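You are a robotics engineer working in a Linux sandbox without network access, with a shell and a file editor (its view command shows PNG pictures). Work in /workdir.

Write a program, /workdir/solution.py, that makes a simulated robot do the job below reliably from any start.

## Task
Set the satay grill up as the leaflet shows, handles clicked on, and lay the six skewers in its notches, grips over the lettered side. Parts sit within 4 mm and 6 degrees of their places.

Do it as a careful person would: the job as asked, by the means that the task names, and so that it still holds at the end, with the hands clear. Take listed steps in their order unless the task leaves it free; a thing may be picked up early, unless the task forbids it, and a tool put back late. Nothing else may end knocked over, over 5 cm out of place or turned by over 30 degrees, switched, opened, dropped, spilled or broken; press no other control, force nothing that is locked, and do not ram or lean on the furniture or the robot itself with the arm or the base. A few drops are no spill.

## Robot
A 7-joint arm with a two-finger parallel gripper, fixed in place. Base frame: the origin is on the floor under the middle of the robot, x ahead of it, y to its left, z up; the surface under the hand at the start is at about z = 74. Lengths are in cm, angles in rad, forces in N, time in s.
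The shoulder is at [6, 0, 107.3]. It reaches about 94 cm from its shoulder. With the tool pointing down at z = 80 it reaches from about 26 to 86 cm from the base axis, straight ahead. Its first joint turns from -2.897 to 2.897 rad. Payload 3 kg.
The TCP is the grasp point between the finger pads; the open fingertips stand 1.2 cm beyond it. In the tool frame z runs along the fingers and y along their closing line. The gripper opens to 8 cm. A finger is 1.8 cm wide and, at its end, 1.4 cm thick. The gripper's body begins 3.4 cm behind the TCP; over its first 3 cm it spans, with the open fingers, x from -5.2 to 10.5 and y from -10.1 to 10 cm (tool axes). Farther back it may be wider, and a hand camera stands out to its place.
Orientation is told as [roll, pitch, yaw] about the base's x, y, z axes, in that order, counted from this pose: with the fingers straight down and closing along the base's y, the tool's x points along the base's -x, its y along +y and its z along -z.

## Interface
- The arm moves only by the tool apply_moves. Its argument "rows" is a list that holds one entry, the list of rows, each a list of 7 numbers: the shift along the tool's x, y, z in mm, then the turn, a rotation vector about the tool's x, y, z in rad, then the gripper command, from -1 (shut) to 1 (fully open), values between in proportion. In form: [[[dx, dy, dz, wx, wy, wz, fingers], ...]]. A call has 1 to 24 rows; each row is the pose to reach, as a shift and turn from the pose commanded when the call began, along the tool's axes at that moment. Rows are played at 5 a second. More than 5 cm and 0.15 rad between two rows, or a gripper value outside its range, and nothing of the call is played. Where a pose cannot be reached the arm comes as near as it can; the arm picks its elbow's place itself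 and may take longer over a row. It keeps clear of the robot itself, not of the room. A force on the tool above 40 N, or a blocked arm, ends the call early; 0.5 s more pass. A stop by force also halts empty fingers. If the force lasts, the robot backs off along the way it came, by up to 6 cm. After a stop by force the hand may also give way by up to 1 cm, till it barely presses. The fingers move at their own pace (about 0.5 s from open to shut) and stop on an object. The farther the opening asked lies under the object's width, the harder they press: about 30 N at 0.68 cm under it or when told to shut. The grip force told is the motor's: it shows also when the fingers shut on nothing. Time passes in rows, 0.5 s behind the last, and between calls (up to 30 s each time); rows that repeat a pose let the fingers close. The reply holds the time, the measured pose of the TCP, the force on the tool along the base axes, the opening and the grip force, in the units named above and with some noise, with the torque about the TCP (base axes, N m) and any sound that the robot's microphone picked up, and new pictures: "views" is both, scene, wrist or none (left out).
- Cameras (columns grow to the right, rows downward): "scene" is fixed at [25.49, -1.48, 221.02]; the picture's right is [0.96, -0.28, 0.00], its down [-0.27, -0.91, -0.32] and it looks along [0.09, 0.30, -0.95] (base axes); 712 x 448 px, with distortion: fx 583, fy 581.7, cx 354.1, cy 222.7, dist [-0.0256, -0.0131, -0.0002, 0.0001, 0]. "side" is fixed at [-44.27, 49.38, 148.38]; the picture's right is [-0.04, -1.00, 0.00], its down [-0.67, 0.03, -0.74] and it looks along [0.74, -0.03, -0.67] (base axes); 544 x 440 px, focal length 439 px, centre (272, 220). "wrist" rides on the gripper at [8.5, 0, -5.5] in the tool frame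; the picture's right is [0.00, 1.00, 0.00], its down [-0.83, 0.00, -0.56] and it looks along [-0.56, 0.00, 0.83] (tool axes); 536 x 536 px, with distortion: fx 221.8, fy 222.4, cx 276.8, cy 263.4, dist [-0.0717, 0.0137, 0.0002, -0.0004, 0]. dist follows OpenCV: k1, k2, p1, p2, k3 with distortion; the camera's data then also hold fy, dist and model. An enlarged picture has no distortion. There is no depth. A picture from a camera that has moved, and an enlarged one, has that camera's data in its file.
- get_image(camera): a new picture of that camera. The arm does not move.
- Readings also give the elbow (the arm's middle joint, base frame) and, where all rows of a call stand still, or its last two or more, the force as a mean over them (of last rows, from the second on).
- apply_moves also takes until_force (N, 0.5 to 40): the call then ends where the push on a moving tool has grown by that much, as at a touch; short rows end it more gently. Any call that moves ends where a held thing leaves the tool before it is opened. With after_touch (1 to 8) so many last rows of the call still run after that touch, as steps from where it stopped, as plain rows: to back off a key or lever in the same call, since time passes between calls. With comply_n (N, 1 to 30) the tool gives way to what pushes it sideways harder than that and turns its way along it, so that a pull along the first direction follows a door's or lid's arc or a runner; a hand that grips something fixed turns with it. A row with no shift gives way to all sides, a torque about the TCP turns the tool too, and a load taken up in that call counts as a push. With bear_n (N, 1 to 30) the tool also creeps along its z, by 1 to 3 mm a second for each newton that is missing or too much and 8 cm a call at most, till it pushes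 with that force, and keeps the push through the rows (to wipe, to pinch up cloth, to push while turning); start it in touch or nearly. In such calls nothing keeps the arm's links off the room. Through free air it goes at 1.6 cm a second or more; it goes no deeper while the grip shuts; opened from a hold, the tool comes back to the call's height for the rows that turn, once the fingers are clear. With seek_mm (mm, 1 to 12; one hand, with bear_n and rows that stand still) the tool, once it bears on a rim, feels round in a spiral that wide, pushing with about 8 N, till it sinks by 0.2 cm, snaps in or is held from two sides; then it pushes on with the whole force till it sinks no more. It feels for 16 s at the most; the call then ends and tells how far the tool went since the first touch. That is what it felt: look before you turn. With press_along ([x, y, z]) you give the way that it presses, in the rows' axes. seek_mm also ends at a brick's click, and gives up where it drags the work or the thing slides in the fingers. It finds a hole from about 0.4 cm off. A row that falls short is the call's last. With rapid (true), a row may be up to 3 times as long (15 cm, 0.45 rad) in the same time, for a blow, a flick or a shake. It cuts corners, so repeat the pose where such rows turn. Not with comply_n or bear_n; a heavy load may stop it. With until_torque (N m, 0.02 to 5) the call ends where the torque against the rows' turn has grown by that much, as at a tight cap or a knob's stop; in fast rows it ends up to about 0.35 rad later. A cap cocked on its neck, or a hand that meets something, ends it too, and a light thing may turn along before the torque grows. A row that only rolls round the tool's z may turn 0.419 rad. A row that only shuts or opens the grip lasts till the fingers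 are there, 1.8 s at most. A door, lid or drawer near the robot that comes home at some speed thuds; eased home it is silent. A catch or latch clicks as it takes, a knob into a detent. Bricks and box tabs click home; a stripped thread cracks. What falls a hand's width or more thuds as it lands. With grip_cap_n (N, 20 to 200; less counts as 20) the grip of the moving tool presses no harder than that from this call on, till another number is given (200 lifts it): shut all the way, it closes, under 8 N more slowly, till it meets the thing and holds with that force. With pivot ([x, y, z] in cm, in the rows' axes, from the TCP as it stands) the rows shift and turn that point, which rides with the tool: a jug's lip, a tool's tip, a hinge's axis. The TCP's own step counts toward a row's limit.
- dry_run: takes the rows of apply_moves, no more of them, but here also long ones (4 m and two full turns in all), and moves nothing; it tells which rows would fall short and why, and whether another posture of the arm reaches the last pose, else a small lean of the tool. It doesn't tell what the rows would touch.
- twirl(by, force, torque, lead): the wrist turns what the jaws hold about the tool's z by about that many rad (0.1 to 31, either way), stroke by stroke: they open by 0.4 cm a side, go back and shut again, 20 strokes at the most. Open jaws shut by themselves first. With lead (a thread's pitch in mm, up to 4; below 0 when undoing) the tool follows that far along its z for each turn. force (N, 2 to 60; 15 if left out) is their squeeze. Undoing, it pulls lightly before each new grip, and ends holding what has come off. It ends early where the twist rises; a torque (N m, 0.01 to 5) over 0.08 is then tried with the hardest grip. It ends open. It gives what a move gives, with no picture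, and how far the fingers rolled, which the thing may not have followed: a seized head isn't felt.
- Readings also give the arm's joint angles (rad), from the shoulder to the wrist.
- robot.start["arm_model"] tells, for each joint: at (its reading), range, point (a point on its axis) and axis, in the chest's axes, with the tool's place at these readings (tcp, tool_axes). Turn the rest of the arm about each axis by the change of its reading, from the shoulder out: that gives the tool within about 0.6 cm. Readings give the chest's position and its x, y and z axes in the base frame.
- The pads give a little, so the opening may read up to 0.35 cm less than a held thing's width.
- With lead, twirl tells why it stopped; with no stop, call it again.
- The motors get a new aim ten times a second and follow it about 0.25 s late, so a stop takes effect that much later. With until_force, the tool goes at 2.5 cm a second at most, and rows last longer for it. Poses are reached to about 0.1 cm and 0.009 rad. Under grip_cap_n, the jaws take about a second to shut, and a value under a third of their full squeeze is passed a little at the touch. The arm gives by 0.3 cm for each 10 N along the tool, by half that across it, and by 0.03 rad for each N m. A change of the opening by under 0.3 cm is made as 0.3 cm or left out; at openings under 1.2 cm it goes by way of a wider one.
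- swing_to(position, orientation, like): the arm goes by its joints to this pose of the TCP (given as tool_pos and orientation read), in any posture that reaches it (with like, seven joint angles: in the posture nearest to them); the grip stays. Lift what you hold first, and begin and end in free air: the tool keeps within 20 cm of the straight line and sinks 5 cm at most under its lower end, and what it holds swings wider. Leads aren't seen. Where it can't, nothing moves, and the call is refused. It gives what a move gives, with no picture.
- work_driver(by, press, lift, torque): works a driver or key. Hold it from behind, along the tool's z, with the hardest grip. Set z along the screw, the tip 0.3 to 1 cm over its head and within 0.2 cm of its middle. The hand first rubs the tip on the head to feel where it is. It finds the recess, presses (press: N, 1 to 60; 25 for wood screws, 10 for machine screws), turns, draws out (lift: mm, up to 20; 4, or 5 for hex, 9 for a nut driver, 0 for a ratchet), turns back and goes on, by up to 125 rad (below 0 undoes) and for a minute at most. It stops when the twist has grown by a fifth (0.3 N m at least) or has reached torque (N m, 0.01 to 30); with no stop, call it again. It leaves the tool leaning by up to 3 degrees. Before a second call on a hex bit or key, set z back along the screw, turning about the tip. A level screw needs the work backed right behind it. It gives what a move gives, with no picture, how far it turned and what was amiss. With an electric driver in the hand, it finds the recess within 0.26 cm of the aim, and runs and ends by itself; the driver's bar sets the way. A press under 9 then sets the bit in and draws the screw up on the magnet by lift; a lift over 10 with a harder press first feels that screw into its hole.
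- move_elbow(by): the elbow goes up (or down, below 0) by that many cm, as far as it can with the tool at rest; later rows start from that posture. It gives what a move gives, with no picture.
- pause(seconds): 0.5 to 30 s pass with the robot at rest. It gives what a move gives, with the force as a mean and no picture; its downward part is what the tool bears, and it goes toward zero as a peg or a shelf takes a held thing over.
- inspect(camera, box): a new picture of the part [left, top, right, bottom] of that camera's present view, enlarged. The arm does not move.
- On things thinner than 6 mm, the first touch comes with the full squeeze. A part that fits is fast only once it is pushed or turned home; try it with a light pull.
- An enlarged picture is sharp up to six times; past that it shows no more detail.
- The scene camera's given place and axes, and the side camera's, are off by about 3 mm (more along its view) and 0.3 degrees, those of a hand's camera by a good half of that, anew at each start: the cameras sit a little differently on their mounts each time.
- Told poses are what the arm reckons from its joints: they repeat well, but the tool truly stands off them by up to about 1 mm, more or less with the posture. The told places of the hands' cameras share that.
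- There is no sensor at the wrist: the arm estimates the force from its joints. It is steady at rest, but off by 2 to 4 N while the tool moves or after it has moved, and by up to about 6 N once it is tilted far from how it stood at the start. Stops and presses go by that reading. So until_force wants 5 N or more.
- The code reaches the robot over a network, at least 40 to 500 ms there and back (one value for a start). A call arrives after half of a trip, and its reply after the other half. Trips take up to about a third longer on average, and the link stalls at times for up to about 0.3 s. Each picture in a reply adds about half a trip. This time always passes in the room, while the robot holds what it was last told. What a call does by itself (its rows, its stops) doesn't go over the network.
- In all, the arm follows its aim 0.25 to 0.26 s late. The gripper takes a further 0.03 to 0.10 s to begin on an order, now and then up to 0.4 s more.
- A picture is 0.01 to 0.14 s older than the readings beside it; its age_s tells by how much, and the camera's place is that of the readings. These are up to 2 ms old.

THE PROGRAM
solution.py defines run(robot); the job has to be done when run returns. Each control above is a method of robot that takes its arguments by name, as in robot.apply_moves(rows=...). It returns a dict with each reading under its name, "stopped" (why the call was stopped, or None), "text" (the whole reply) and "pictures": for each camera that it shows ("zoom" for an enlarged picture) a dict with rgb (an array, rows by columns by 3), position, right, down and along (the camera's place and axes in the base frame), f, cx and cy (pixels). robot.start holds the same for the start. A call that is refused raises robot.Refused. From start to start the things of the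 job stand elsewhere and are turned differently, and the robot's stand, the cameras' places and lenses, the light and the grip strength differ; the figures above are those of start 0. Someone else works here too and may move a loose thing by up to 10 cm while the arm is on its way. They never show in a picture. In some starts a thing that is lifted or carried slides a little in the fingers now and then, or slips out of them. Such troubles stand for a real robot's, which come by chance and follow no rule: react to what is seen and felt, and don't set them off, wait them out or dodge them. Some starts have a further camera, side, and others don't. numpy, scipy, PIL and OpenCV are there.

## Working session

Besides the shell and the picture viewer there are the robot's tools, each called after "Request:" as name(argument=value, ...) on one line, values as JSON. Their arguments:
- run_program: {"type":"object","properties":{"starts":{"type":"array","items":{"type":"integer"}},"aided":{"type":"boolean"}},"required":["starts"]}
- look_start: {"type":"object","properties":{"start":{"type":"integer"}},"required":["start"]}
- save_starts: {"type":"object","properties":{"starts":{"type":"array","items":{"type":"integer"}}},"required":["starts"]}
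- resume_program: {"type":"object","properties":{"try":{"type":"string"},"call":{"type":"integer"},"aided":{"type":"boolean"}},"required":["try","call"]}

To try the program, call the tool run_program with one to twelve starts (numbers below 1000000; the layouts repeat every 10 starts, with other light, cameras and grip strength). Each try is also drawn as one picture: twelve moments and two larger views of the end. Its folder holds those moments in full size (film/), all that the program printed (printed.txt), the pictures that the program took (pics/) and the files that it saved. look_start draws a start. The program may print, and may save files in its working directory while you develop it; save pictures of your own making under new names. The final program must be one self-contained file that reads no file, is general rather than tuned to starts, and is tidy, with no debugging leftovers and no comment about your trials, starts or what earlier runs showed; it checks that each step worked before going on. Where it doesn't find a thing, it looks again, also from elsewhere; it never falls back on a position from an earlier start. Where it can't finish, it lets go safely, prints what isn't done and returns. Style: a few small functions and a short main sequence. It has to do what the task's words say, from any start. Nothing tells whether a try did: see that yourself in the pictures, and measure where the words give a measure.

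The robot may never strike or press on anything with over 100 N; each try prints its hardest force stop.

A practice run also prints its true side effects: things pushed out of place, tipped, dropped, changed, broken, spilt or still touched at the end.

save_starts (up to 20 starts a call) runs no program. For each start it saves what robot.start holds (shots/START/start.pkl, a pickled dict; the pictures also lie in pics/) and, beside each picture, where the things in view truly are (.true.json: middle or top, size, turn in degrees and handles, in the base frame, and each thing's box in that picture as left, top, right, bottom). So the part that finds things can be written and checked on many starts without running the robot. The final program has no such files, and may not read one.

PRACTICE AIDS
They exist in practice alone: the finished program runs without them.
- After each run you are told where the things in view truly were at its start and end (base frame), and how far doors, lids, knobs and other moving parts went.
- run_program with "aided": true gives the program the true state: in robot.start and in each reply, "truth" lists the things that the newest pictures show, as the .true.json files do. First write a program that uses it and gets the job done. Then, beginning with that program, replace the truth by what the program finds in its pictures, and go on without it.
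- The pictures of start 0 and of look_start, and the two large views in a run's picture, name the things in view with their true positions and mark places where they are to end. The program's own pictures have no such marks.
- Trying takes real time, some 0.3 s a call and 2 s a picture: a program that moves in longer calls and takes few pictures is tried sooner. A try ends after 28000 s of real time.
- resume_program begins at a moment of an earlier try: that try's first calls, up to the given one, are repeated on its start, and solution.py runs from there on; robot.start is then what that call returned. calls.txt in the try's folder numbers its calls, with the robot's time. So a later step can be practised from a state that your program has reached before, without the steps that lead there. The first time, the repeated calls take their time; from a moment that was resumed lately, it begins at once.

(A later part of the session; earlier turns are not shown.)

```bash
cd /workdir; ls; ls old; wc -l src/*.py; cat tmp/final.sh; cat tmp/build.sh
```

```text
old
pics
runs
shots
solution.py
src
start0
tmp
final_v1.py
final_v2.py
src_v1
src_v10
src_v2
src_v3
src_v4
src_v5
src_v6
src_v7
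src_v8
src_v9
  172 src/a_geometry.py
  206 src/b_parts.py
  270 src/c_seeing.py
  120 src/d_arm.py
  423 src/e_bench.py
  137 src/f_plans.py
  407 src/g_job.py
 1735 total
cd /workdir && cat src/[a-y]_*.py | grep -v '#DEV$' > solution.py && python -c "import ast;ast.parse(open('solution.py').read())" && ! grep -n -E "DEV|note\b|note_|dev_|six\(|open\(" solution.py
cd /workdir && cat src/[a-y]_*.py tmp/devtail.py > solution.py && python -c "import ast;ast.parse(open('solution.py').read())"
```

```bash
cd /workdir; cp old/final_v2.py solution.py; cat src/g_job.py
```

```text
# ---------------------------------------------------------------- handling

def approach(bench, plan):
    """Bring the hand just over the planned spot; returns whether the thing is still where the plan took it to be."""
    arm, thing, planned = bench.arm, plan.thing, plan.tool
    bench.travel(shifted(planned, z=9), max(plan.opening, 4.0))
    for height in (3.5, 1.0):
        bench.locate(thing, arm.look())
        if distance(plan.tool, planned) > 1 or not bench.is_free(shifted(plan.tool, z=0.2), plan.opening - 0.2, bench.ground(thing), 0):
            return False
        arm.asked_opening = plan.opening if height < 2 else arm.asked_opening
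        arm.move(shifted(plan.tool, z=max(height, thing.kind.hold.top - thing.kind.hold.tips + 0.6)))
    thing.confirmed = False
    return True


def lower(arm, T, pace=0.4):
    """Go down to a pose until something is felt; returns how far short of it the tool stopped."""
    arm.move(T, pace, until_force=8)
    return arm.tool[2, 3] - T[2, 3]


def pinch(bench, plan):
    arm, hold = bench.arm, plan.thing.kind.hold
    arm.settle(shifted(plan.tool, z=arm.tool[2, 3] - plan.tool[2, 3]))
    short = lower(arm, plan.tool)
    if short > 0.4:
        bench.bumps.append(arm.tool)
        raise Trouble(f'the fingers met something beside the {plan.thing.kind.name}')
    arm.set_opening(hold.shut, grip_cap_n=hold.force)
    note('pinch', plan.thing.kind, short, arm.opening, arm.reply['finger_force'])  #DEV
    if not arm.grips(hold.width):
        arm.set_opening(plan.opening)
        raise Trouble(f'the {plan.thing.kind.name} was not caught')


def slide(bench, plan):
    """Draw a thing along the table."""
    arm = bench.arm
    if plan.opening:
        pinch(bench, plan)
    elif lower(arm, shifted(plan.tool, z=-0.8), 0.2) < 0.1:
        raise Trouble(f'the {plan.thing.kind.name} was not felt')
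    else:
        arm.rise(-0.15)
    start = arm.tool
    arm.move(shifted(start, *plan.shift), 0.5, until_force=15)
    plan.thing.put(shifted(plan.thing.pose, *(arm.tool - start)[:2, 3]))
    if plan.opening:
        arm.set_opening(plan.opening)
    arm.rise(4)


def pick(bench, plan):
    thing = plan.thing
    pinch(bench, plan)
    bench.held, bench.grip = thing, shifted(plan.grip, z=bench.arm.tool[2, 3] - plan.tool[2, 3])
    shift = way_out(bench, thing)
    bench.taken_from, bench.bumps = (shifted(thing.pose, *shift), thing.holder), []
    thing.put(thing.pose)
    if shift.any():
        note('DRAW OUT', shift)  #DEV
        bench.arm.rise(1)
        bench.arm.move(shifted(bench.arm.tool, *shift, 1), 0.5, until_force=12)


def let_go(bench, T, holder=None, seat=None):
    """Open the fingers on the held part, which then lies at T, and draw them out."""
    arm, hold = bench.arm, bench.held.kind.hold
    bench.held.put(T, holder, seat)
    bench.held = None
    arm.set_opening(hold.width + hold.release)
    arm.rise(hold.top - hold.tips + 1, 1.0)


def set_down(bench, T, holder=None):
    bench.travel(shifted(T @ bench.grip, z=3))
    bench.arm.settle(shifted(T @ bench.grip, z=3))
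    lower(bench.arm, T @ bench.grip)
    let_go(bench, T, holder)


def free_hand(bench):
    """Put a part that is still held back where it was taken from; one that has slipped is missed from now on."""
    arm, thing = bench.arm, bench.held
    if thing and arm.grips(thing.kind.hold.width):
        set_down(bench, *bench.taken_from)
    elif thing:
        thing.put(arm.tool @ inv(bench.grip))
        bench.forget(thing)
        bench.held = None
        arm.rise(5, 1.0)


def is_near(A, B, play):
    error = step_between(B, A)
    note('sits', error[:3], error[3:] / DEG)  #DEV
    return norm(error[:2]) < play and abs(error[2]) < 0.7 and norm(error[3:]) < 4 * DEG


def lay(bench, seat, goal):
    """Lower the held part into its seat, and let go once it is seen to be there."""
    arm, thing = bench.arm, bench.held

    def at(offset):
        return bench.box.pose @ goal @ offset @ bench.grip

    entry = max(RIM + 0.8 - goal[2, 3], 1.5)
    bench.travel(at(pose(z=entry + 1.5)))
    if not bench.refit_load():
        bench.view_box()
        bench.travel(at(pose(z=entry + 1.5)))
    for nudge in ((0, 0), (0, 0.12), (0, -0.12)):
        arm.move(at(pose(z=entry)))
        bench.refit_load()
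        for offset in seat.way or [pose(z=entry)]:
            arm.settle(at(pose(*nudge) @ offset))
        short = lower(arm, at(pose(*nudge, seat.drop)))
        bench.refit_load()
        note('lowered', short)  #DEV
        if short < 0.7 and is_near(thing.pose, bench.box.pose @ goal @ pose(z=seat.drop), 0.35):
            if seat.drop > 1:
                arm.settle(at(pose(z=seat.drop + max(short, 0))))
            return let_go(bench, bench.box.pose @ goal, bench.box, seat)
        arm.rise(entry - seat.drop - short, 1.0)
    raise Trouble(f'the {thing.kind.name} does not go into its place')


def press_home(bench, handle, force):
    """Press a handle down its pegs with shut fingers; returns whether it clicked."""
    arm = bench.arm
    home = tool_at(*handle.grip_point + [0, 0, FINGERTIP], heading(arm.tool @ DOWN))
    arm.set_opening(0)
    arm.move(shifted(home, z=1.8), 1.0)
    arm.move(shifted(home, z=-1.2), 0.2, until_force=force)
    clicked = arm.heard('snap')
    note('press', clicked, arm.tool[2, 3] - home[2, 3], arm.reply['force'])  #DEV
    arm.rise(3, 1.0)
    return clicked


def draw_over_pegs(bench, handle):
    """Look whether a handle sits on top of its pegs, and if so draw the hole that is further off over its peg."""
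    arm, goal, seat, yaw = bench.arm, handle.pose, handle.seat, heading(bench.arm.tool @ DOWN)
    views = [bench.look_from(T) for T in bench.viewpoints(goal)]
    found = fit(HANDLE.shape, shifted(goal, z=PEG_TOP - TAB), views, ASKEW, 1.5, bench.neighbours(handle))
    note('ON PEGS', found, HANDLE, 'off', inv(goal) @ found.pose)  #DEV
    if not found.good(0.6):
        return False
    shifts = {x: ((goal - found.pose) @ [x, 0, 0, 1])[:2] for x in (-PEG_Y, PEG_Y)}
    x = max(shifts, key=lambda x: norm(shifts[x]))
    tool = tips_at(*apply(found.pose, [x, 0, HANDLE.hold.top]), yaw)
    bench.travel(shifted(tool, z=0.8), 0)
    arm.settle(shifted(tool, z=0.8))
    slide(bench, Plan(handle, inv(goal) @ tool, 0.0, shift=shifts[x] + 0.3 * unit(shifts[x])))
    handle.put(goal, bench.box, seat)
    return True


def click_on(bench, handle):
    for force in (32, 36, 36, 38, 38, 38):
        if press_home(bench, handle, force):
            return
        if not draw_over_pegs(bench, handle):
            break
    bench.forget(handle)
    raise Trouble('a handle does not click on')


def tip_over(bench, handle, grip, side):
    """Roll a handle a quarter turn towards a side, by bearing on that edge with one open finger and drawing it outwards."""
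    arm, opening = bench.arm, 5.4
    edge = handle.pose @ pose(0, side * (0.5 - opening / 2), 1.1) @ grip
    bench.travel(shifted(edge, z=1), opening)
    arm.settle(shifted(edge, z=1))
    if not 0.2 < lower(arm, shifted(edge, z=-0.7), 0.1) < 1.2:
        raise Trouble('the edge of the handle was not felt')
    note('felt', arm.tool[2, 3] - edge[2, 3], arm.reply['force'])  #DEV
    path = [shifted(arm.tool, *handle.pose[:3, :3] @ [0, side * y, -z]) for y, z in ((0, 0), (0, 0.35), (1.0, 0.45), (2.0, 0.75))]
    arm.follow([T for A, B in zip(path, path[1:]) for T in arm.line(A, B, 0.15)])


def holes_towards(bench, handle, side):
    """Look at a handle from one side; returns how clearly its holes show on that side or on top."""
    poses = [handle.pose @ tool_at(0, 0, 12, turn - side * PI / 2) @ pose(2) for turn in (0, 0.6, -0.6)]
    ground = bench.ground()
    view = bench.look_from(max(poses, key=lambda T: bench.is_free(T, 8, ground)))
    bench.locate(handle, view)
    note('holes', side, *(hole_contrast(handle.pose, view, face) for face in (side, 0)))  #DEV
    return max(hole_contrast(handle.pose, view, face) for face in (side, 0))


def set_upright(bench, handle):
    """Put the held handle down in a clear spot, and tip it until no holes show."""
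    grip = shifted(bench.grip, x=-bench.grip[0, 3])
    set_down(bench, clear_spot(bench))
    for _ in range(5):
        contrast, side = max((holes_towards(bench, handle, side), side) for side in SIDES)
        if contrast < 0.5:
            handle.was_lost = False
            return
        note('TIP', side)  #DEV
        tip_over(bench, handle, grip, side)
    raise Trouble('a handle does not come upright')


# ---------------------------------------------------------------- the job

def strays(bench, seats):
    """Look the firebox over, twice if in doubt; returns the parts that are off these seats, with their fits."""
    parts, views = [thing for thing in bench.things if thing.seat in seats], []
    for twist, margin in ((0.0, 0.3), (1.3, 0.0)):
        views.append(bench.view_box(twist))
        fits = {part: bench.refit(part, views, 0.8) for part in parts}
        for part, found in fits.items(): note('review', found, part.kind, 'off', inv(part.pose) @ found.pose)  #DEV
        parts = [part for part, found in fits.items()
                 if not (found.good(part.seat.proof + margin) and is_near(found.pose, part.pose, part.seat.play))]
        if not parts:
            break
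    return [(part, fits[part]) for part in parts]


def nudge(bench, part, goal):
    """Shift a part a little where it lies; returns whether that could be done."""
    shift, ground = (goal - part.pose)[:2, 3], bench.ground(part)
    plan = plan_grasp(bench, part, [(grip, None) for grip in grips(part.kind)], ground) or plan_slide(bench, part, [shift], ground)
    note('NUDGE', part.kind, shift, plan and plan.opening)  #DEV
    if plan and approach(bench, plan):
        slide(bench, replace(plan, shift=shift))
        return True
    return False


def review(bench, seats):
    """Nudge the parts that lie a little off their seats; one that is further off counts as loose again."""
    for _ in range(4):
        if not (wrong := strays(bench, seats)):
            return
        part, found = wrong[0]
        goal, seat = part.pose, part.seat
        part.put(found.pose)
        if not found.good(seat.proof):
            bench.forget(part)
            break
        if not (is_near(found.pose, goal, 1.2) and nudge(bench, part, goal)):
            break
        part.put(goal, bench.box, seat)
    raise Trouble(f'a {part.kind.name} is not in its place')


def fetch(bench, kind, ways):
    """Take up a part in one of these ways, sliding it within grasp first if need be; returns its goal."""
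    bench.straighten()
    for _ in range(6):
        plan = plan_fetch(bench, kind, ways)
        note('PLAN', plan.thing.kind, plan.thing.pose, 'grip', plan.grip @ DOWN, plan.opening, plan.shift)  #DEV
        if approach(bench, plan):
            if plan.shift is None:
                pick(bench, plan)
                return plan.goal
            slide(bench, plan)
            if plan.thing.kind is RAIL:  # seen edge on from the hand, its place along its length has to be found afresh
                bench.forget(plan.thing)
                bench.search()
    raise Trouble(f'no {kind.name} could be brought within grasp')


def ways_to_straddle(bench, stand):
    """The ways to hold a fallen rail over a side of the stand, which is slid first if the hand has no room there."""
    for _ in range(3):
        seats = [Seat(FALLEN_RAIL, side @ STRADDLE) for side in STAND_SIDES
                 if bench.overhang(apply(stand.pose @ side, [0, -3, 0])[:2]) < 0]
        with suppress(Trouble):
            return ways_in(bench, stand, seats)
        imagined = [Thing(FALLEN_RAIL, seat.place, stand) for seat in seats[:1]]
        plan = plan_clearing(bench, imagined, [(grip, None) for grip in grips(FALLEN_RAIL)])
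        note('MAKE ROOM', plan and plan.shift)  #DEV
        if plan and approach(bench, plan):
            slide(bench, plan)
    raise Trouble('there is no room to stand the fallen rail up')


def fetch_or_turn(bench, kind, ways):
    """Take up a part in one of these ways, after putting it down elsewhere if the hand cannot turn far enough for that."""
    for _ in range(3):
        goal = fetch(bench, kind, ways + [(grip, None) for grip in grips(kind)])
        if goal is not None:
            return goal
        note('TURN')  #DEV
        set_down(bench, clear_spot(bench))
    raise Trouble(f'the {kind.name} lies the wrong way round')


def lean_fallen_rail(bench, stand):
    """Grip a fallen rail deeper on the stand's blocks, pin the stand with one finger, and let the rail tip over their edge.

    It then leans caged between the fingers. Returns the place on the table below that edge.
    """
    side = fetch_or_turn(bench, FALLEN_RAIL, ways_to_straddle(bench, stand)) @ inv(STRADDLE)
    arm, slack = bench.arm, FALLEN_RAIL.hold.width + FALLEN_RAIL.hold.release

    def at(y, z):
        return stand.pose @ side @ pose(0, y, z) @ STRADDLE @ bench.grip

    bench.travel(at(1.2, 5))
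    bench.refit_load()
    bench.locate(stand, arm.look())
    arm.settle(at(1.2, 3))
    lower(arm, at(1.2, 1.2), 0.2)
    arm.set_opening(slack)
    lower(arm, at(1.2, -0.6), 0.1)
    arm.set_opening(0, grip_cap_n=20)
    arm.rise(0.4)
    arm.settle(at(0, 0.3))
    dev_rails(arm, 'carried'); note('side', side)  #DEV
    lower(arm, at(0, -0.6), 0.1)
    arm.rise(-0.3)
    arm.set_opening(slack)
    dev_rails(arm, 'tipped'); note(arm.reply['force'])  #DEV
    return stand.pose @ side


def fetch_fallen_rail(bench, stand, grip):
    """Push the foot of the leaning rail in by narrowing the fingers, and take the rail upright with that grip."""
    side, arm = lean_fallen_rail(bench, stand), bench.arm
    hand = min((grip, pose(yaw=PI) @ grip), key=lambda G: norm(step_between(side @ G, arm.tool)[3:]))
    arm.set_opening(1.7)
    dev_rails(arm, 'narrowed'); note(arm.reply['force'])  #DEV
    arm.rise(0.5, 0.2)
    arm.move(side @ pose(0, -0.9) @ hand, 0.4)
    dev_rails(arm, 'centred')  #DEV
    arm.set_opening(0, grip_cap_n=RAIL.hold.force)
    dev_rails(arm, 'pinched')  #DEV
    if not arm.grips(RAIL.hold.width):
        raise Trouble('the fallen rail did not come upright')
    bench.held.kind, bench.grip, bench.taken_from = RAIL, grip, (arm.tool @ inv(grip), None)
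    note('STOOD UP', arm.opening, arm.reply['finger_force'], bench.grip)  #DEV


def fill(bench, seats):
    while empty := bench.empty(seats):
        seat, ways = empty[0], ways_in(bench, bench.box, empty[:1])
        if not bench.loose(seat.kind) and bench.loose(FALLEN_RAIL) and bench.loose(STAND):
            grip, goal = ways[0]
            fetch_fallen_rail(bench, *bench.loose(STAND), grip)
        else:
            goal = fetch(bench, seat.kind, ways)
        part = bench.held
        if part.kind is not HANDLE:
            lay(bench, seat, goal)
            review(bench, seats)
        elif part.was_lost:
            set_upright(bench, part)
        else:
            lay(bench, seat, goal)
            click_on(bench, part)


def return_stand(bench):
    """Slide the rail stand back if it had to be drawn aside."""
    for _ in range(4):
        for stand in bench.loose(STAND):
            if distance(stand.pose, stand.home) < 1.5:
                return
            plan = plan_slide(bench, stand, [(stand.home - stand.pose)[:2, 3]], bench.ground(stand))
            if plan and approach(bench, plan):
                slide(bench, plan)
    raise Trouble('the rail stand is not back in its place')


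def insist(bench, step, *arguments):
    """Do a step; after a trouble, free the hand, look for what is missed and begin the step afresh."""
    for tries_left in reversed(range(10)):
        try:
            free_hand(bench)
            bench.search()
            return step(bench, *arguments)
        except Trouble as trouble:
            note('TROUBLE', trouble)  #DEV
            if not tries_left:
                raise
            print(f'Trying again: {trouble}')


def set_up(bench):
    bench.search(bench.find_box())
    for seats in (HANDLE_SEATS, GRATE_SEATS, LOG_SEATS, RAIL_SEATS):
        insist(bench, fill, seats)
    with suppress(Trouble):
        return_stand(bench)
    insist(bench, fill, SKEWER_SEATS)
    insist(bench, return_stand)


def run(robot):
    bench = Bench(robot)
    dev_start(robot, bench)  #DEV
    try:
        set_up(bench)
    except Trouble as trouble:
        with suppress(Trouble):
            free_hand(bench)
            bench.arm.rise(5)
        print(f'Stopped: {trouble}. Not in place:', ', '.join(seat.kind.name for seat in bench.empty(SEATS)) or 'no part')
    dev_end(robot, bench)  #DEV
```

```bash
cd /workdir; cat src/f_plans.py; cat src/b_parts.py
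```

```text
# ---------------------------------------------------------------- planning

@dataclass
class Plan:
    """Where the tool meets a thing, in the thing's frame; then it is to be slid by `shift` or put at `goal`."""
    thing: Thing
    grip: np.ndarray
    opening: float
    goal: np.ndarray = None
    shift: np.ndarray = None

    @property
    def tool(self):
        return self.thing.pose @ self.grip


def grips(kind):
    """The tool's poses for pinching a part, in the part's frame, the best first."""
    hold = kind.hold
    return [tool_at(x, 0, hold.tips + FINGERTIP * np.cos(pitch) + 0.9 * abs(np.sin(pitch)), yaw, pitch)
            for pitch in hold.pitches for x in hold.along for yaw in hold.yaws]


def presses(kind):
    """The tool's poses for pressing on top of a part, in the part's frame, the best first."""
    spots = [*((x, kind.hold.top) for x in kind.hold.along), *kind.hold.ledges]
    return [tips_at(x, 0, z, yaw, pitch * DEG)
            for pitch in (0, 15, -15, 25, 35, 45) for x, z in spots for yaw in np.arange(24) * PI / 12]


def ways_in(bench, holder, seats):
    """The pairs of grip and goal (in the holder's frame) with which the hand can fill one of the seats."""
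    ways = []
    for seat in seats:
        kind, opening = seat.kind, seat.kind.hold.width + seat.kind.hold.release
        ground = bench.ground(*(thing for thing in bench.things if thing.kind is kind))
        goals = [seat.place @ pose(yaw=yaw) for yaw in np.arange(0, 2 * PI, kind.period)]
        ways += [(grip, goal) for grip in grips(kind) for goal in goals
                 if bench.is_free(shifted(holder.pose @ goal @ grip, z=seat.drop), opening, ground, 0)]
    if not ways:
        raise Trouble('the place for the next part is out of reach')
    return ways


def plan_grasp(bench, thing, ways, ground, shift=(0, 0), rooms=(1.6, 0.8, 0.35)):
    """The best grasp of a thing as it would lie after a shift, away from where the hand has bumped; None if there is none."""
    for room, (grip, goal) in itertools.product(rooms, ways):
        T, opening = shifted(thing.pose @ grip, *shift), thing.kind.hold.width + room
        if all(distance(T, bump) > 1.8 for bump in bench.bumps) and bench.is_free(T, opening, ground, 0.2 * (room > 0.5)):
            return Plan(thing, grip, opening, goal)
    return None


def slides(bench, parts, ways, ground, obstacles, berth):
    """Free shifts along the table after which the parts can be grasped with room to spare, the shortest first."""
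    skin = np.vstack([apply(thing.pose, thing.kind.shape.skin) for thing in {*parts, parts[0].holder or parts[0]}])
    middle = skin.mean(axis=0)[:2]
    skin = skin[obstacles.height(skin, 0.2) < skin[:, 2] + 1]
    step, overhang = max(obstacles.overlap(skin, 0.2) + 0.1, 0.4), max(bench.overhang(middle) + 0.5, -2)
    found = []
    for bearing in heading(parts[0].pose) + np.arange(36) * PI / 18:
        graspable = 0
        for length in range(1, 35):
            shift = length * np.array([np.cos(bearing), np.sin(bearing)])
            if obstacles.overlap(skin + [*shift, 0], berth) > step or bench.overhang(middle + shift) > overhang:
                break
            graspable = graspable + 1 if all(plan_grasp(bench, part, ways, ground, shift, [1.6]) for part in parts) else 0
            if graspable == 3:
                found.append(shift)
                break
    return sorted(found, key=norm)


def plan_slide(bench, thing, shifts, ground):
    """The first of the shifts that the hand can follow: the stand is held by an end block, the rest pressed on top."""
    opening = STAND.hold.width + 1.6 if thing.kind is STAND else 0.0
    holds = [grip for grip in (grips(STAND) if opening else presses(thing.kind)) if bench.is_free(thing.pose @ grip, opening, ground)]
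    for shift, grip in itertools.product(shifts, holds):
        shares = np.linspace(1, 0, int(norm(shift)) + 2)
        if all(bench.is_free(shifted(thing.pose @ grip, *share * shift), opening, ground) for share in shares):
            return Plan(thing, grip, opening, shift=shift)
    return None


def plan_clearing(bench, parts, ways):
    """A slide that brings one of the parts within grasp; if need be it pushes small things aside, or brushes along the rest."""
    pushable = [thing for thing in bench.things if thing.kind.hold and thing.kind is not STAND and not thing.holder]
    for (pushed, berth), part in itertools.product((([], 0.2), (pushable, 0.2), (pushable, -0.4)), parts):
        mover = part.holder or part
        cargo = [other for other in parts if (other.holder or other) is mover]
        ground, obstacles = bench.ground(mover, *cargo), bench.ground(mover, *cargo, *pushed, ceiling=5.5)
        if plan := plan_slide(bench, mover, slides(bench, cargo, ways, ground, obstacles, berth), ground):
            return plan
    return None


def plan_fetch(bench, kind, ways):
    """A grasp of a part in one of these ways; failing that, a slide that brings one within grasp."""
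    parts = sorted(bench.loose(kind), key=lambda part: (not part.was_lost, bench.arm.polar(pose(*part.grip_point))[1]))
    parts = [part for part in parts if bench.over_box(part)] or parts
    for part in parts:
        if plan := plan_grasp(bench, part, ways, bench.ground(part)):
            return plan
    if plan := plan_clearing(bench, parts, ways):
        return plan
    bench.bumps.clear()
    for part in parts:
        if part.was_lost and not part.holder:
            bench.forget(part)
    raise Trouble(f'no {kind.name} can be reached' if parts else f'no {kind.name} was found')


def way_out(bench, part):
    """The lengthwise shift that frees a part which lies partly under the firebox; zero for any other."""
    skin, cover = apply(part.pose, part.kind.shape.skin), Ground(bench.centre, [bench.box])
    if skin[:, 2].min() < bench.centre[2] + FLOOR and cover.overlap(skin, 0.7) > 3:
        for shift in np.outer(sorted(range(-16, 17), key=abs), level(part.pose)[:3, 0]):
            if cover.overlap(skin + shift, 1.5) < 3:
                return shift[:2]
    return np.zeros(2)


def clear_spot(bench):
    """The nearest pose on the table for the held part that is within easy reach and has room all round, else the one it had."""
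    arm, ground, grip = bench.arm, bench.ground(), bench.grip
    bearings = arm.polar(bench.box.pose)[0] + np.arange(-1.3, 1.3, 0.04)
    tools = [arm.from_polar(bearing, radius, bench.centre[2] + grip[2, 3], twist)
             for bearing in bearings for radius in range(36, 72, 2) for twist in (0, PI / 2)]
    tools = sorted((T for T in tools if bench.overhang(T[:2, 3]) < -5), key=lambda T: distance(T, arm.tool))
    tools = [T for T in tools if ground.overlap(apply(T @ inv(grip), bench.held.kind.shape.skin), 1.0) < 0.4]
    for room, T in itertools.product((8, 6, 5), tools):
        if ground.height(T[:3, 3], room) < bench.centre[2] + 0.1 and all(
                bench.is_free(T @ offset, 6, ground) for offset in (pose(0, -room), pose(0, room), pose(yaw=PI))):
            return T @ inv(grip)
    return bench.taken_from[0]


# ---------------------------------------------------------------- the kit

# The firebox: origin on the table, x along it, the lettered side towards -y.
TABLE = 74.0
LENGTH, WIDTH, WALL, FLOOR, RIM = 14.5, 7.3, 0.4, 2.0, 10.0
TAB, PEG_TOP, PEG_X, PEG_Y = 6.45, 7.85, 16.26, 2.4
LEDGE, SLOT_FLOOR, SLOT_Y = 4.2, 8.2, 6.32
NOTCHES = 4.5 * (np.arange(6) - 2.5)
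NOTCH_FLOOR = 2.7
SIDES = (-1, 1)
STAND_SLOTS = [pose(0, 2.2 * side, 0.5) for side in SIDES]
BOARD_SIZE = (12.3, 15.3, 0.8)


def firebox_shape():
    solids = []
    for side in SIDES:
        for x, y in ((LENGTH, (side * (WIDTH - WALL), side * WIDTH)), ((side * (LENGTH - WALL), side * LENGTH), WIDTH)):
            solids += [block(x, y, (RIM - 0.02, RIM), 'teal'), block(x, y, (FLOOR, RIM - 0.02), 'lining', traced=False)]
        solids += [block(LENGTH, (side * (WIDTH - 0.02), side * WIDTH), (FLOOR, RIM), 'teal'),
                   block((side * (LENGTH - 0.02), side * LENGTH), WIDTH, (FLOOR, RIM), 'teal'),
                   block((side * LENGTH, side * 17.5), 3.5, (TAB - 0.3, TAB), 'steel', traced=False)]
        solids += [block((side * 12.7, side * (LENGTH - WALL)), (end * 5.8, end * (WIDTH - WALL)), (7.7, RIM + 0.2),
                         'steel', traced=False) for end in SIDES]
    return Shape(solids + [block(LENGTH, WIDTH, (FLOOR, FLOOR + 1), 'lining', traced=False)], 0.8)


def grate_shape():
    bars = [block((x - 0.35, x + 0.35), 13.8, (0, 0.6), 'black', 0.05) for x in (-5.0, -1.67, 1.67, 5.0)]
    ribs = [block(5.4, (y - half, y + half), (0, 1.35), 'black', 0.1)
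            for y, half in ((-11.9, 0.3), (-6.6, 0.3), (0, 0.55), (6.6, 0.3), (11.9, 0.3))]
    return Shape(bars + ribs + [block(2.0, 0.5, (1.0, 4.5), 'black', 0.2)], 0.7)


def rail_shape():
    solids = [block(13.95, 0.15, (0, NOTCH_FLOOR), 'steel')]
    for left, right in zip(np.r_[-14.67, NOTCHES], np.r_[NOTCHES, 14.67]):
        tooth = [(max(left + 0.4, -13.95), NOTCH_FLOOR), (left + 0.72, 3.6), (right - 0.72, 3.6),
                 (min(right - 0.4, 13.95), NOTCH_FLOOR)]
        solids += [prism(tooth, 1, 0.15, 'steel'), block((left + 0.72, right - 0.72), 0.15, (3.59, 3.6), 'steel')]
    return Shape(solids + [block((x - 0.4, x + 0.4), 0.15, (2.69, NOTCH_FLOOR), 'steel') for x in NOTCHES])


def fallen_rail_shape():
    """The rail lying flat, its teeth towards +y."""
    return Shape([Solid(apply(pose(0, -1.8, 0.15, roll=-PI / 2), solid.corners), 'sheet') for solid in rail_shape().solids])


def skewer_shape(food_width, food_height):
    """Origin on the stick in the middle of the food, x towards the tip."""
    point = [(8.4, -0.28), (8.4, 0.28), (9.2, 0.1), (9.2, -0.1)]
    return Shape([block((-13.88, -9.25), 0.68, 0.58, 'brown', 0.25), block((-9.25, 8.4), 0.28, 0.1, 'bamboo'),
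                  prism(point, 2, 0.1, 'bamboo'), block(5.15, food_width / 2, food_height / 2, 'food', traced=False)], 0.3)


@lru_cache(64)
def hand_shape(opening):
    """The hand in the tool's frame."""
    solids = [prism([(-2.0, -3.4), (2.0, -3.4), (2.7, -10.6), (-2.7, -10.6)], 1, 10.2, 'white'),
              block((-5.2, -2.0), 1.7, (-8.2, -4.5), 'white'),
              prism([(9.4, -4.6), (10.9, -6.6), (9.0, -8.0), (7.6, -6.0)], 1, 1.6, 'camera'),
              block(4.6, (-9.2, 9.2), (-14.5, -10.6), 'white')]
    for side in SIDES:
        inner, outer = side * opening / 2, side * (opening / 2 + 1.4)
        shank = [(inner + side * 0.8, -0.55), (outer, -0.55), (outer + side * 1.1, -2.3),
                 (outer + side * 1.1, -3.4), (inner + side * 0.8, -3.4)]
        solids += [block(0.9, (inner, outer), (-0.55, 1.2), 'black'), prism(shank, 0, 1.05, 'white')]
    for solid in solids:
        solid.traced = False
    return Shape(solids)


def leaflet_shape():
    """The leaning sheet and the wall behind it; origin under the sheet's lower edge."""
    return Shape([prism([(0, 0), (14.9, 25.7), (16, 25.7), (16, 0)], 0, 21, 'paper'),
                  block(70, (16, 30), (0, 27), 'paper', traced=False)], 1.5)


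def log_shape():
    return Shape([prism([(1.95 * np.cos(a), 1.7 + 1.95 * np.sin(a)) for a in np.arange(6) * PI / 3], 0, 4.25, 'charcoal')], 0.3)


def handle_shape():
    return Shape([block(4.13, 1.1, (0, 1.35), 'brown'), block(4.13, 1.1, (1.3, 2.4), 'brown', 0.25)], 0.25)


def stand_shape():
    return Shape([block(9, 4, (0, 0.5), 'wood'), *(block((side * 7, side * 9), 4, (0, 1.5), 'wood') for side in SIDES)])


@dataclass(frozen=True)
class Patch:
    """Seen from above at height z, the material fills the rectangles inside and is absent from those outside."""
    material: str
    z: float
    inside: tuple
    outside: tuple


def ring(x, y, width):
    """Four rectangles round one of half widths x and y."""
    return (*(((side * x, side * (x + width)), y) for side in SIDES),
            *((x + width, (side * y, side * (y + width))) for side in SIDES))


def stripes(places, half_width, y):
    return tuple(((x - half_width, x + half_width), y) for x in places)


def leaflet_patches():
    """Three rows of drawings and the title."""
    rows = [Patch('ink', 1.73 * y, stripes((-13.6, 0, 13.6), 3, (y - 0.8, y + 0.8)),
                  stripes((-19.9, -6.8, 6.8, 19.9), 1, (y - 1, y + 1))) for y in (2.35, 6.5, 10.8)]
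    return rows + [Patch('ink', 24.3, stripes([-11.5], 8.5, (13.7, 14.4)), stripes([9.5], 9.5, (13.7, 14.4)))]


def skewer_patches(food):
    return [Patch('brown', 1.6, stripes([-11.6], 2.2, 0.5), (((-14, -9.2), (1.1, 1.9)), ((-14, -9.2), (-1.9, -1.1)))),
            Patch('food', 1.8, ((5, 1.2),), ((8, (2.0, 2.6)), (8, (-2.6, -2.0)), *stripes((-6.4, 6.4), 0.6, 2))),
            Patch(food, 1.8, stripes((-3.75, 3.75), 1.25, 1.2), ())]


@dataclass(frozen=True)
class Hold:
    """How a part is pinched: its width and top there, the fingertips' height, and the choices of place and angle.

    The fingers open by `release` to let it go; `ledges` are further places (x, z) where it may be pressed on.
    They close to `shut`, with at most `force` newtons.
    """
    width: float
    top: float
    tips: float
    along: tuple = (0.0,)
    pitches: tuple = (0.0,)
    yaws: tuple = (0.0, PI)
    release: float = 1.2
    ledges: tuple = ()
    shut: float = 0.0
    force: float = 200.0


@dataclass(eq=False)
class Kind:
    """A kind of thing; it looks the same again after a turn by `period`, and its origin rests `rest` above its support."""
    name: str
    count: int
    shape: Shape
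    patches: list
    hold: Hold = None
    period: float = PI
    rest: float = 0.0


SKEWER_HOLD = Hold(1.4, 0.58, -0.55, (-11.0, -10.2, -12.6), (0.0, 15 * DEG, -15 * DEG, 30 * DEG),
                   ledges=((-7.2, 0.1), (7.2, 0.1)), shut=1.03, force=20.0)
FIREBOX = Kind('firebox', 1, firebox_shape(), [Patch('wood', RIM, ((13.8, 6.6),), ring(14.4, 7.2, 1.2))])
LEAFLET = Kind('leaflet', 1, leaflet_shape(), leaflet_patches(), period=2 * PI)
BOARD = Kind('board', 1, Shape([block(*BOARD_SIZE[:2], (0, BOARD_SIZE[2]), 'white')], 0.8),
             [Patch('white', 0.8, ring(10.8, 13.8, 1.2), ring(12.7, 15.7, 1.2))])
STAND = Kind('rail stand', 1, stand_shape(), [Patch('wood', 0.8, ((8.7, 3.7),), ring(9.7, 4.7, 1.5))],
             Hold(2.0, 1.5, 0.7, (8.0, -8.0), yaws=(PI / 2, -PI / 2)))
HANDLE = Kind('handle', 2, handle_shape(), [Patch('brown', 1.3, ((4.0, 1.0),), ring(4.8, 1.9, 1.0))],
              Hold(2.2, 2.4, 1.2, (0.0, -2.0, 2.0), release=0.3, ledges=((-3.5, 2.4), (3.5, 2.4))))
GRATE = Kind('grate', 1, grate_shape(),
             [Patch('black', 0.5, stripes((-5.0, -1.67, 1.67, 5.0), 0.35, 13.5), stripes((-6.7, -3.33, 0, 3.33, 6.7), 0.5, 13.5))],
             Hold(1.0, 4.5, 2.8, pitches=(0.0, 15 * DEG)))
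LOG = Kind('log', 4, log_shape(), [Patch('black', 1.8, ((4.0, 1.6),), ring(4.9, 2.5, 0.8))],
           Hold(3.9, 3.4, 1.2, (0.0, -3.3, 3.3), release=0.3))
RAIL = Kind('rail', 2, rail_shape(), [], Hold(0.3, 3.6, 2.3))
FALLEN_RAIL = Kind('fallen rail', 0, fallen_rail_shape(), [], Hold(3.6, 0.3, -0.05, release=0.35), 2 * PI)
SHRIMP = Kind('shrimp skewer', 4, skewer_shape(3.3, 1.4), skewer_patches('orange'), SKEWER_HOLD, 2 * PI, 0.7)
VEGETABLE = Kind('vegetable skewer', 2, skewer_shape(2.9, 1.7), skewer_patches('green'), SKEWER_HOLD, 2 * PI, 0.8)


@dataclass(eq=False)
class Seat:
    """A place in the firebox; its part goes in by the poses in `way` and is let go `drop` above it.

    The part counts as seated when the share `proof` of its outline is seen no more than `play` off.
    """
    kind: Kind
    place: np.ndarray
    drop: float = 0.05
    play: float = 0.26
    proof: float = 0.4
    way: tuple = ()


def skewer_seats(*notches):
    return [Seat(VEGETABLE if i % 3 == 1 else SHRIMP, pose(NOTCHES[i], 0, SLOT_FLOOR + NOTCH_FLOOR + 0.15, PI / 2), play=0.2)
            for i in notches]


HANDLE_SEATS = [Seat(HANDLE, pose(side * PEG_X, 0, TAB, PI / 2), RIM + 0.12 - TAB - HANDLE.hold.tips) for side in SIDES]
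GRATE_SEATS = [Seat(GRATE, pose(0, 0, LEDGE, PI / 2))]
LOG_SEATS = [Seat(LOG, pose(side * x, 0, LEDGE + 0.6, PI / 2), drop) for x, drop in ((9.33, 0.05), (3.85, 1.1)) for side in SIDES]
END_FIRST = (*(pose(x, 0, z, pitch=3.5 * DEG) for x, z in ((-0.45, 3.4), (-0.45, 1.85), (0.25, 1.85))), pose(0.15, 0, 1.2))
RAIL_SEATS = [Seat(RAIL, pose(0, side * SLOT_Y, SLOT_FLOOR), play=0.6, proof=0.5, way=END_FIRST) for side in SIDES]
SKEWER_SEATS = skewer_seats(1, 0, 2, 4, 3, 5)
SEATS = HANDLE_SEATS + GRATE_SEATS + LOG_SEATS + RAIL_SEATS + SKEWER_SEATS

# A fallen rail is tipped over the edge of the rail stand's blocks, with one fingertip on the table and one on the stand's plate.
STAND_SIDES = [pose(yaw=yaw) @ pose(x, -4) for x in (0, -5, 5) for yaw in (0, PI)]
STRADDLE = pose(0, -0.25, 0.43, roll=5 * DEG)
```

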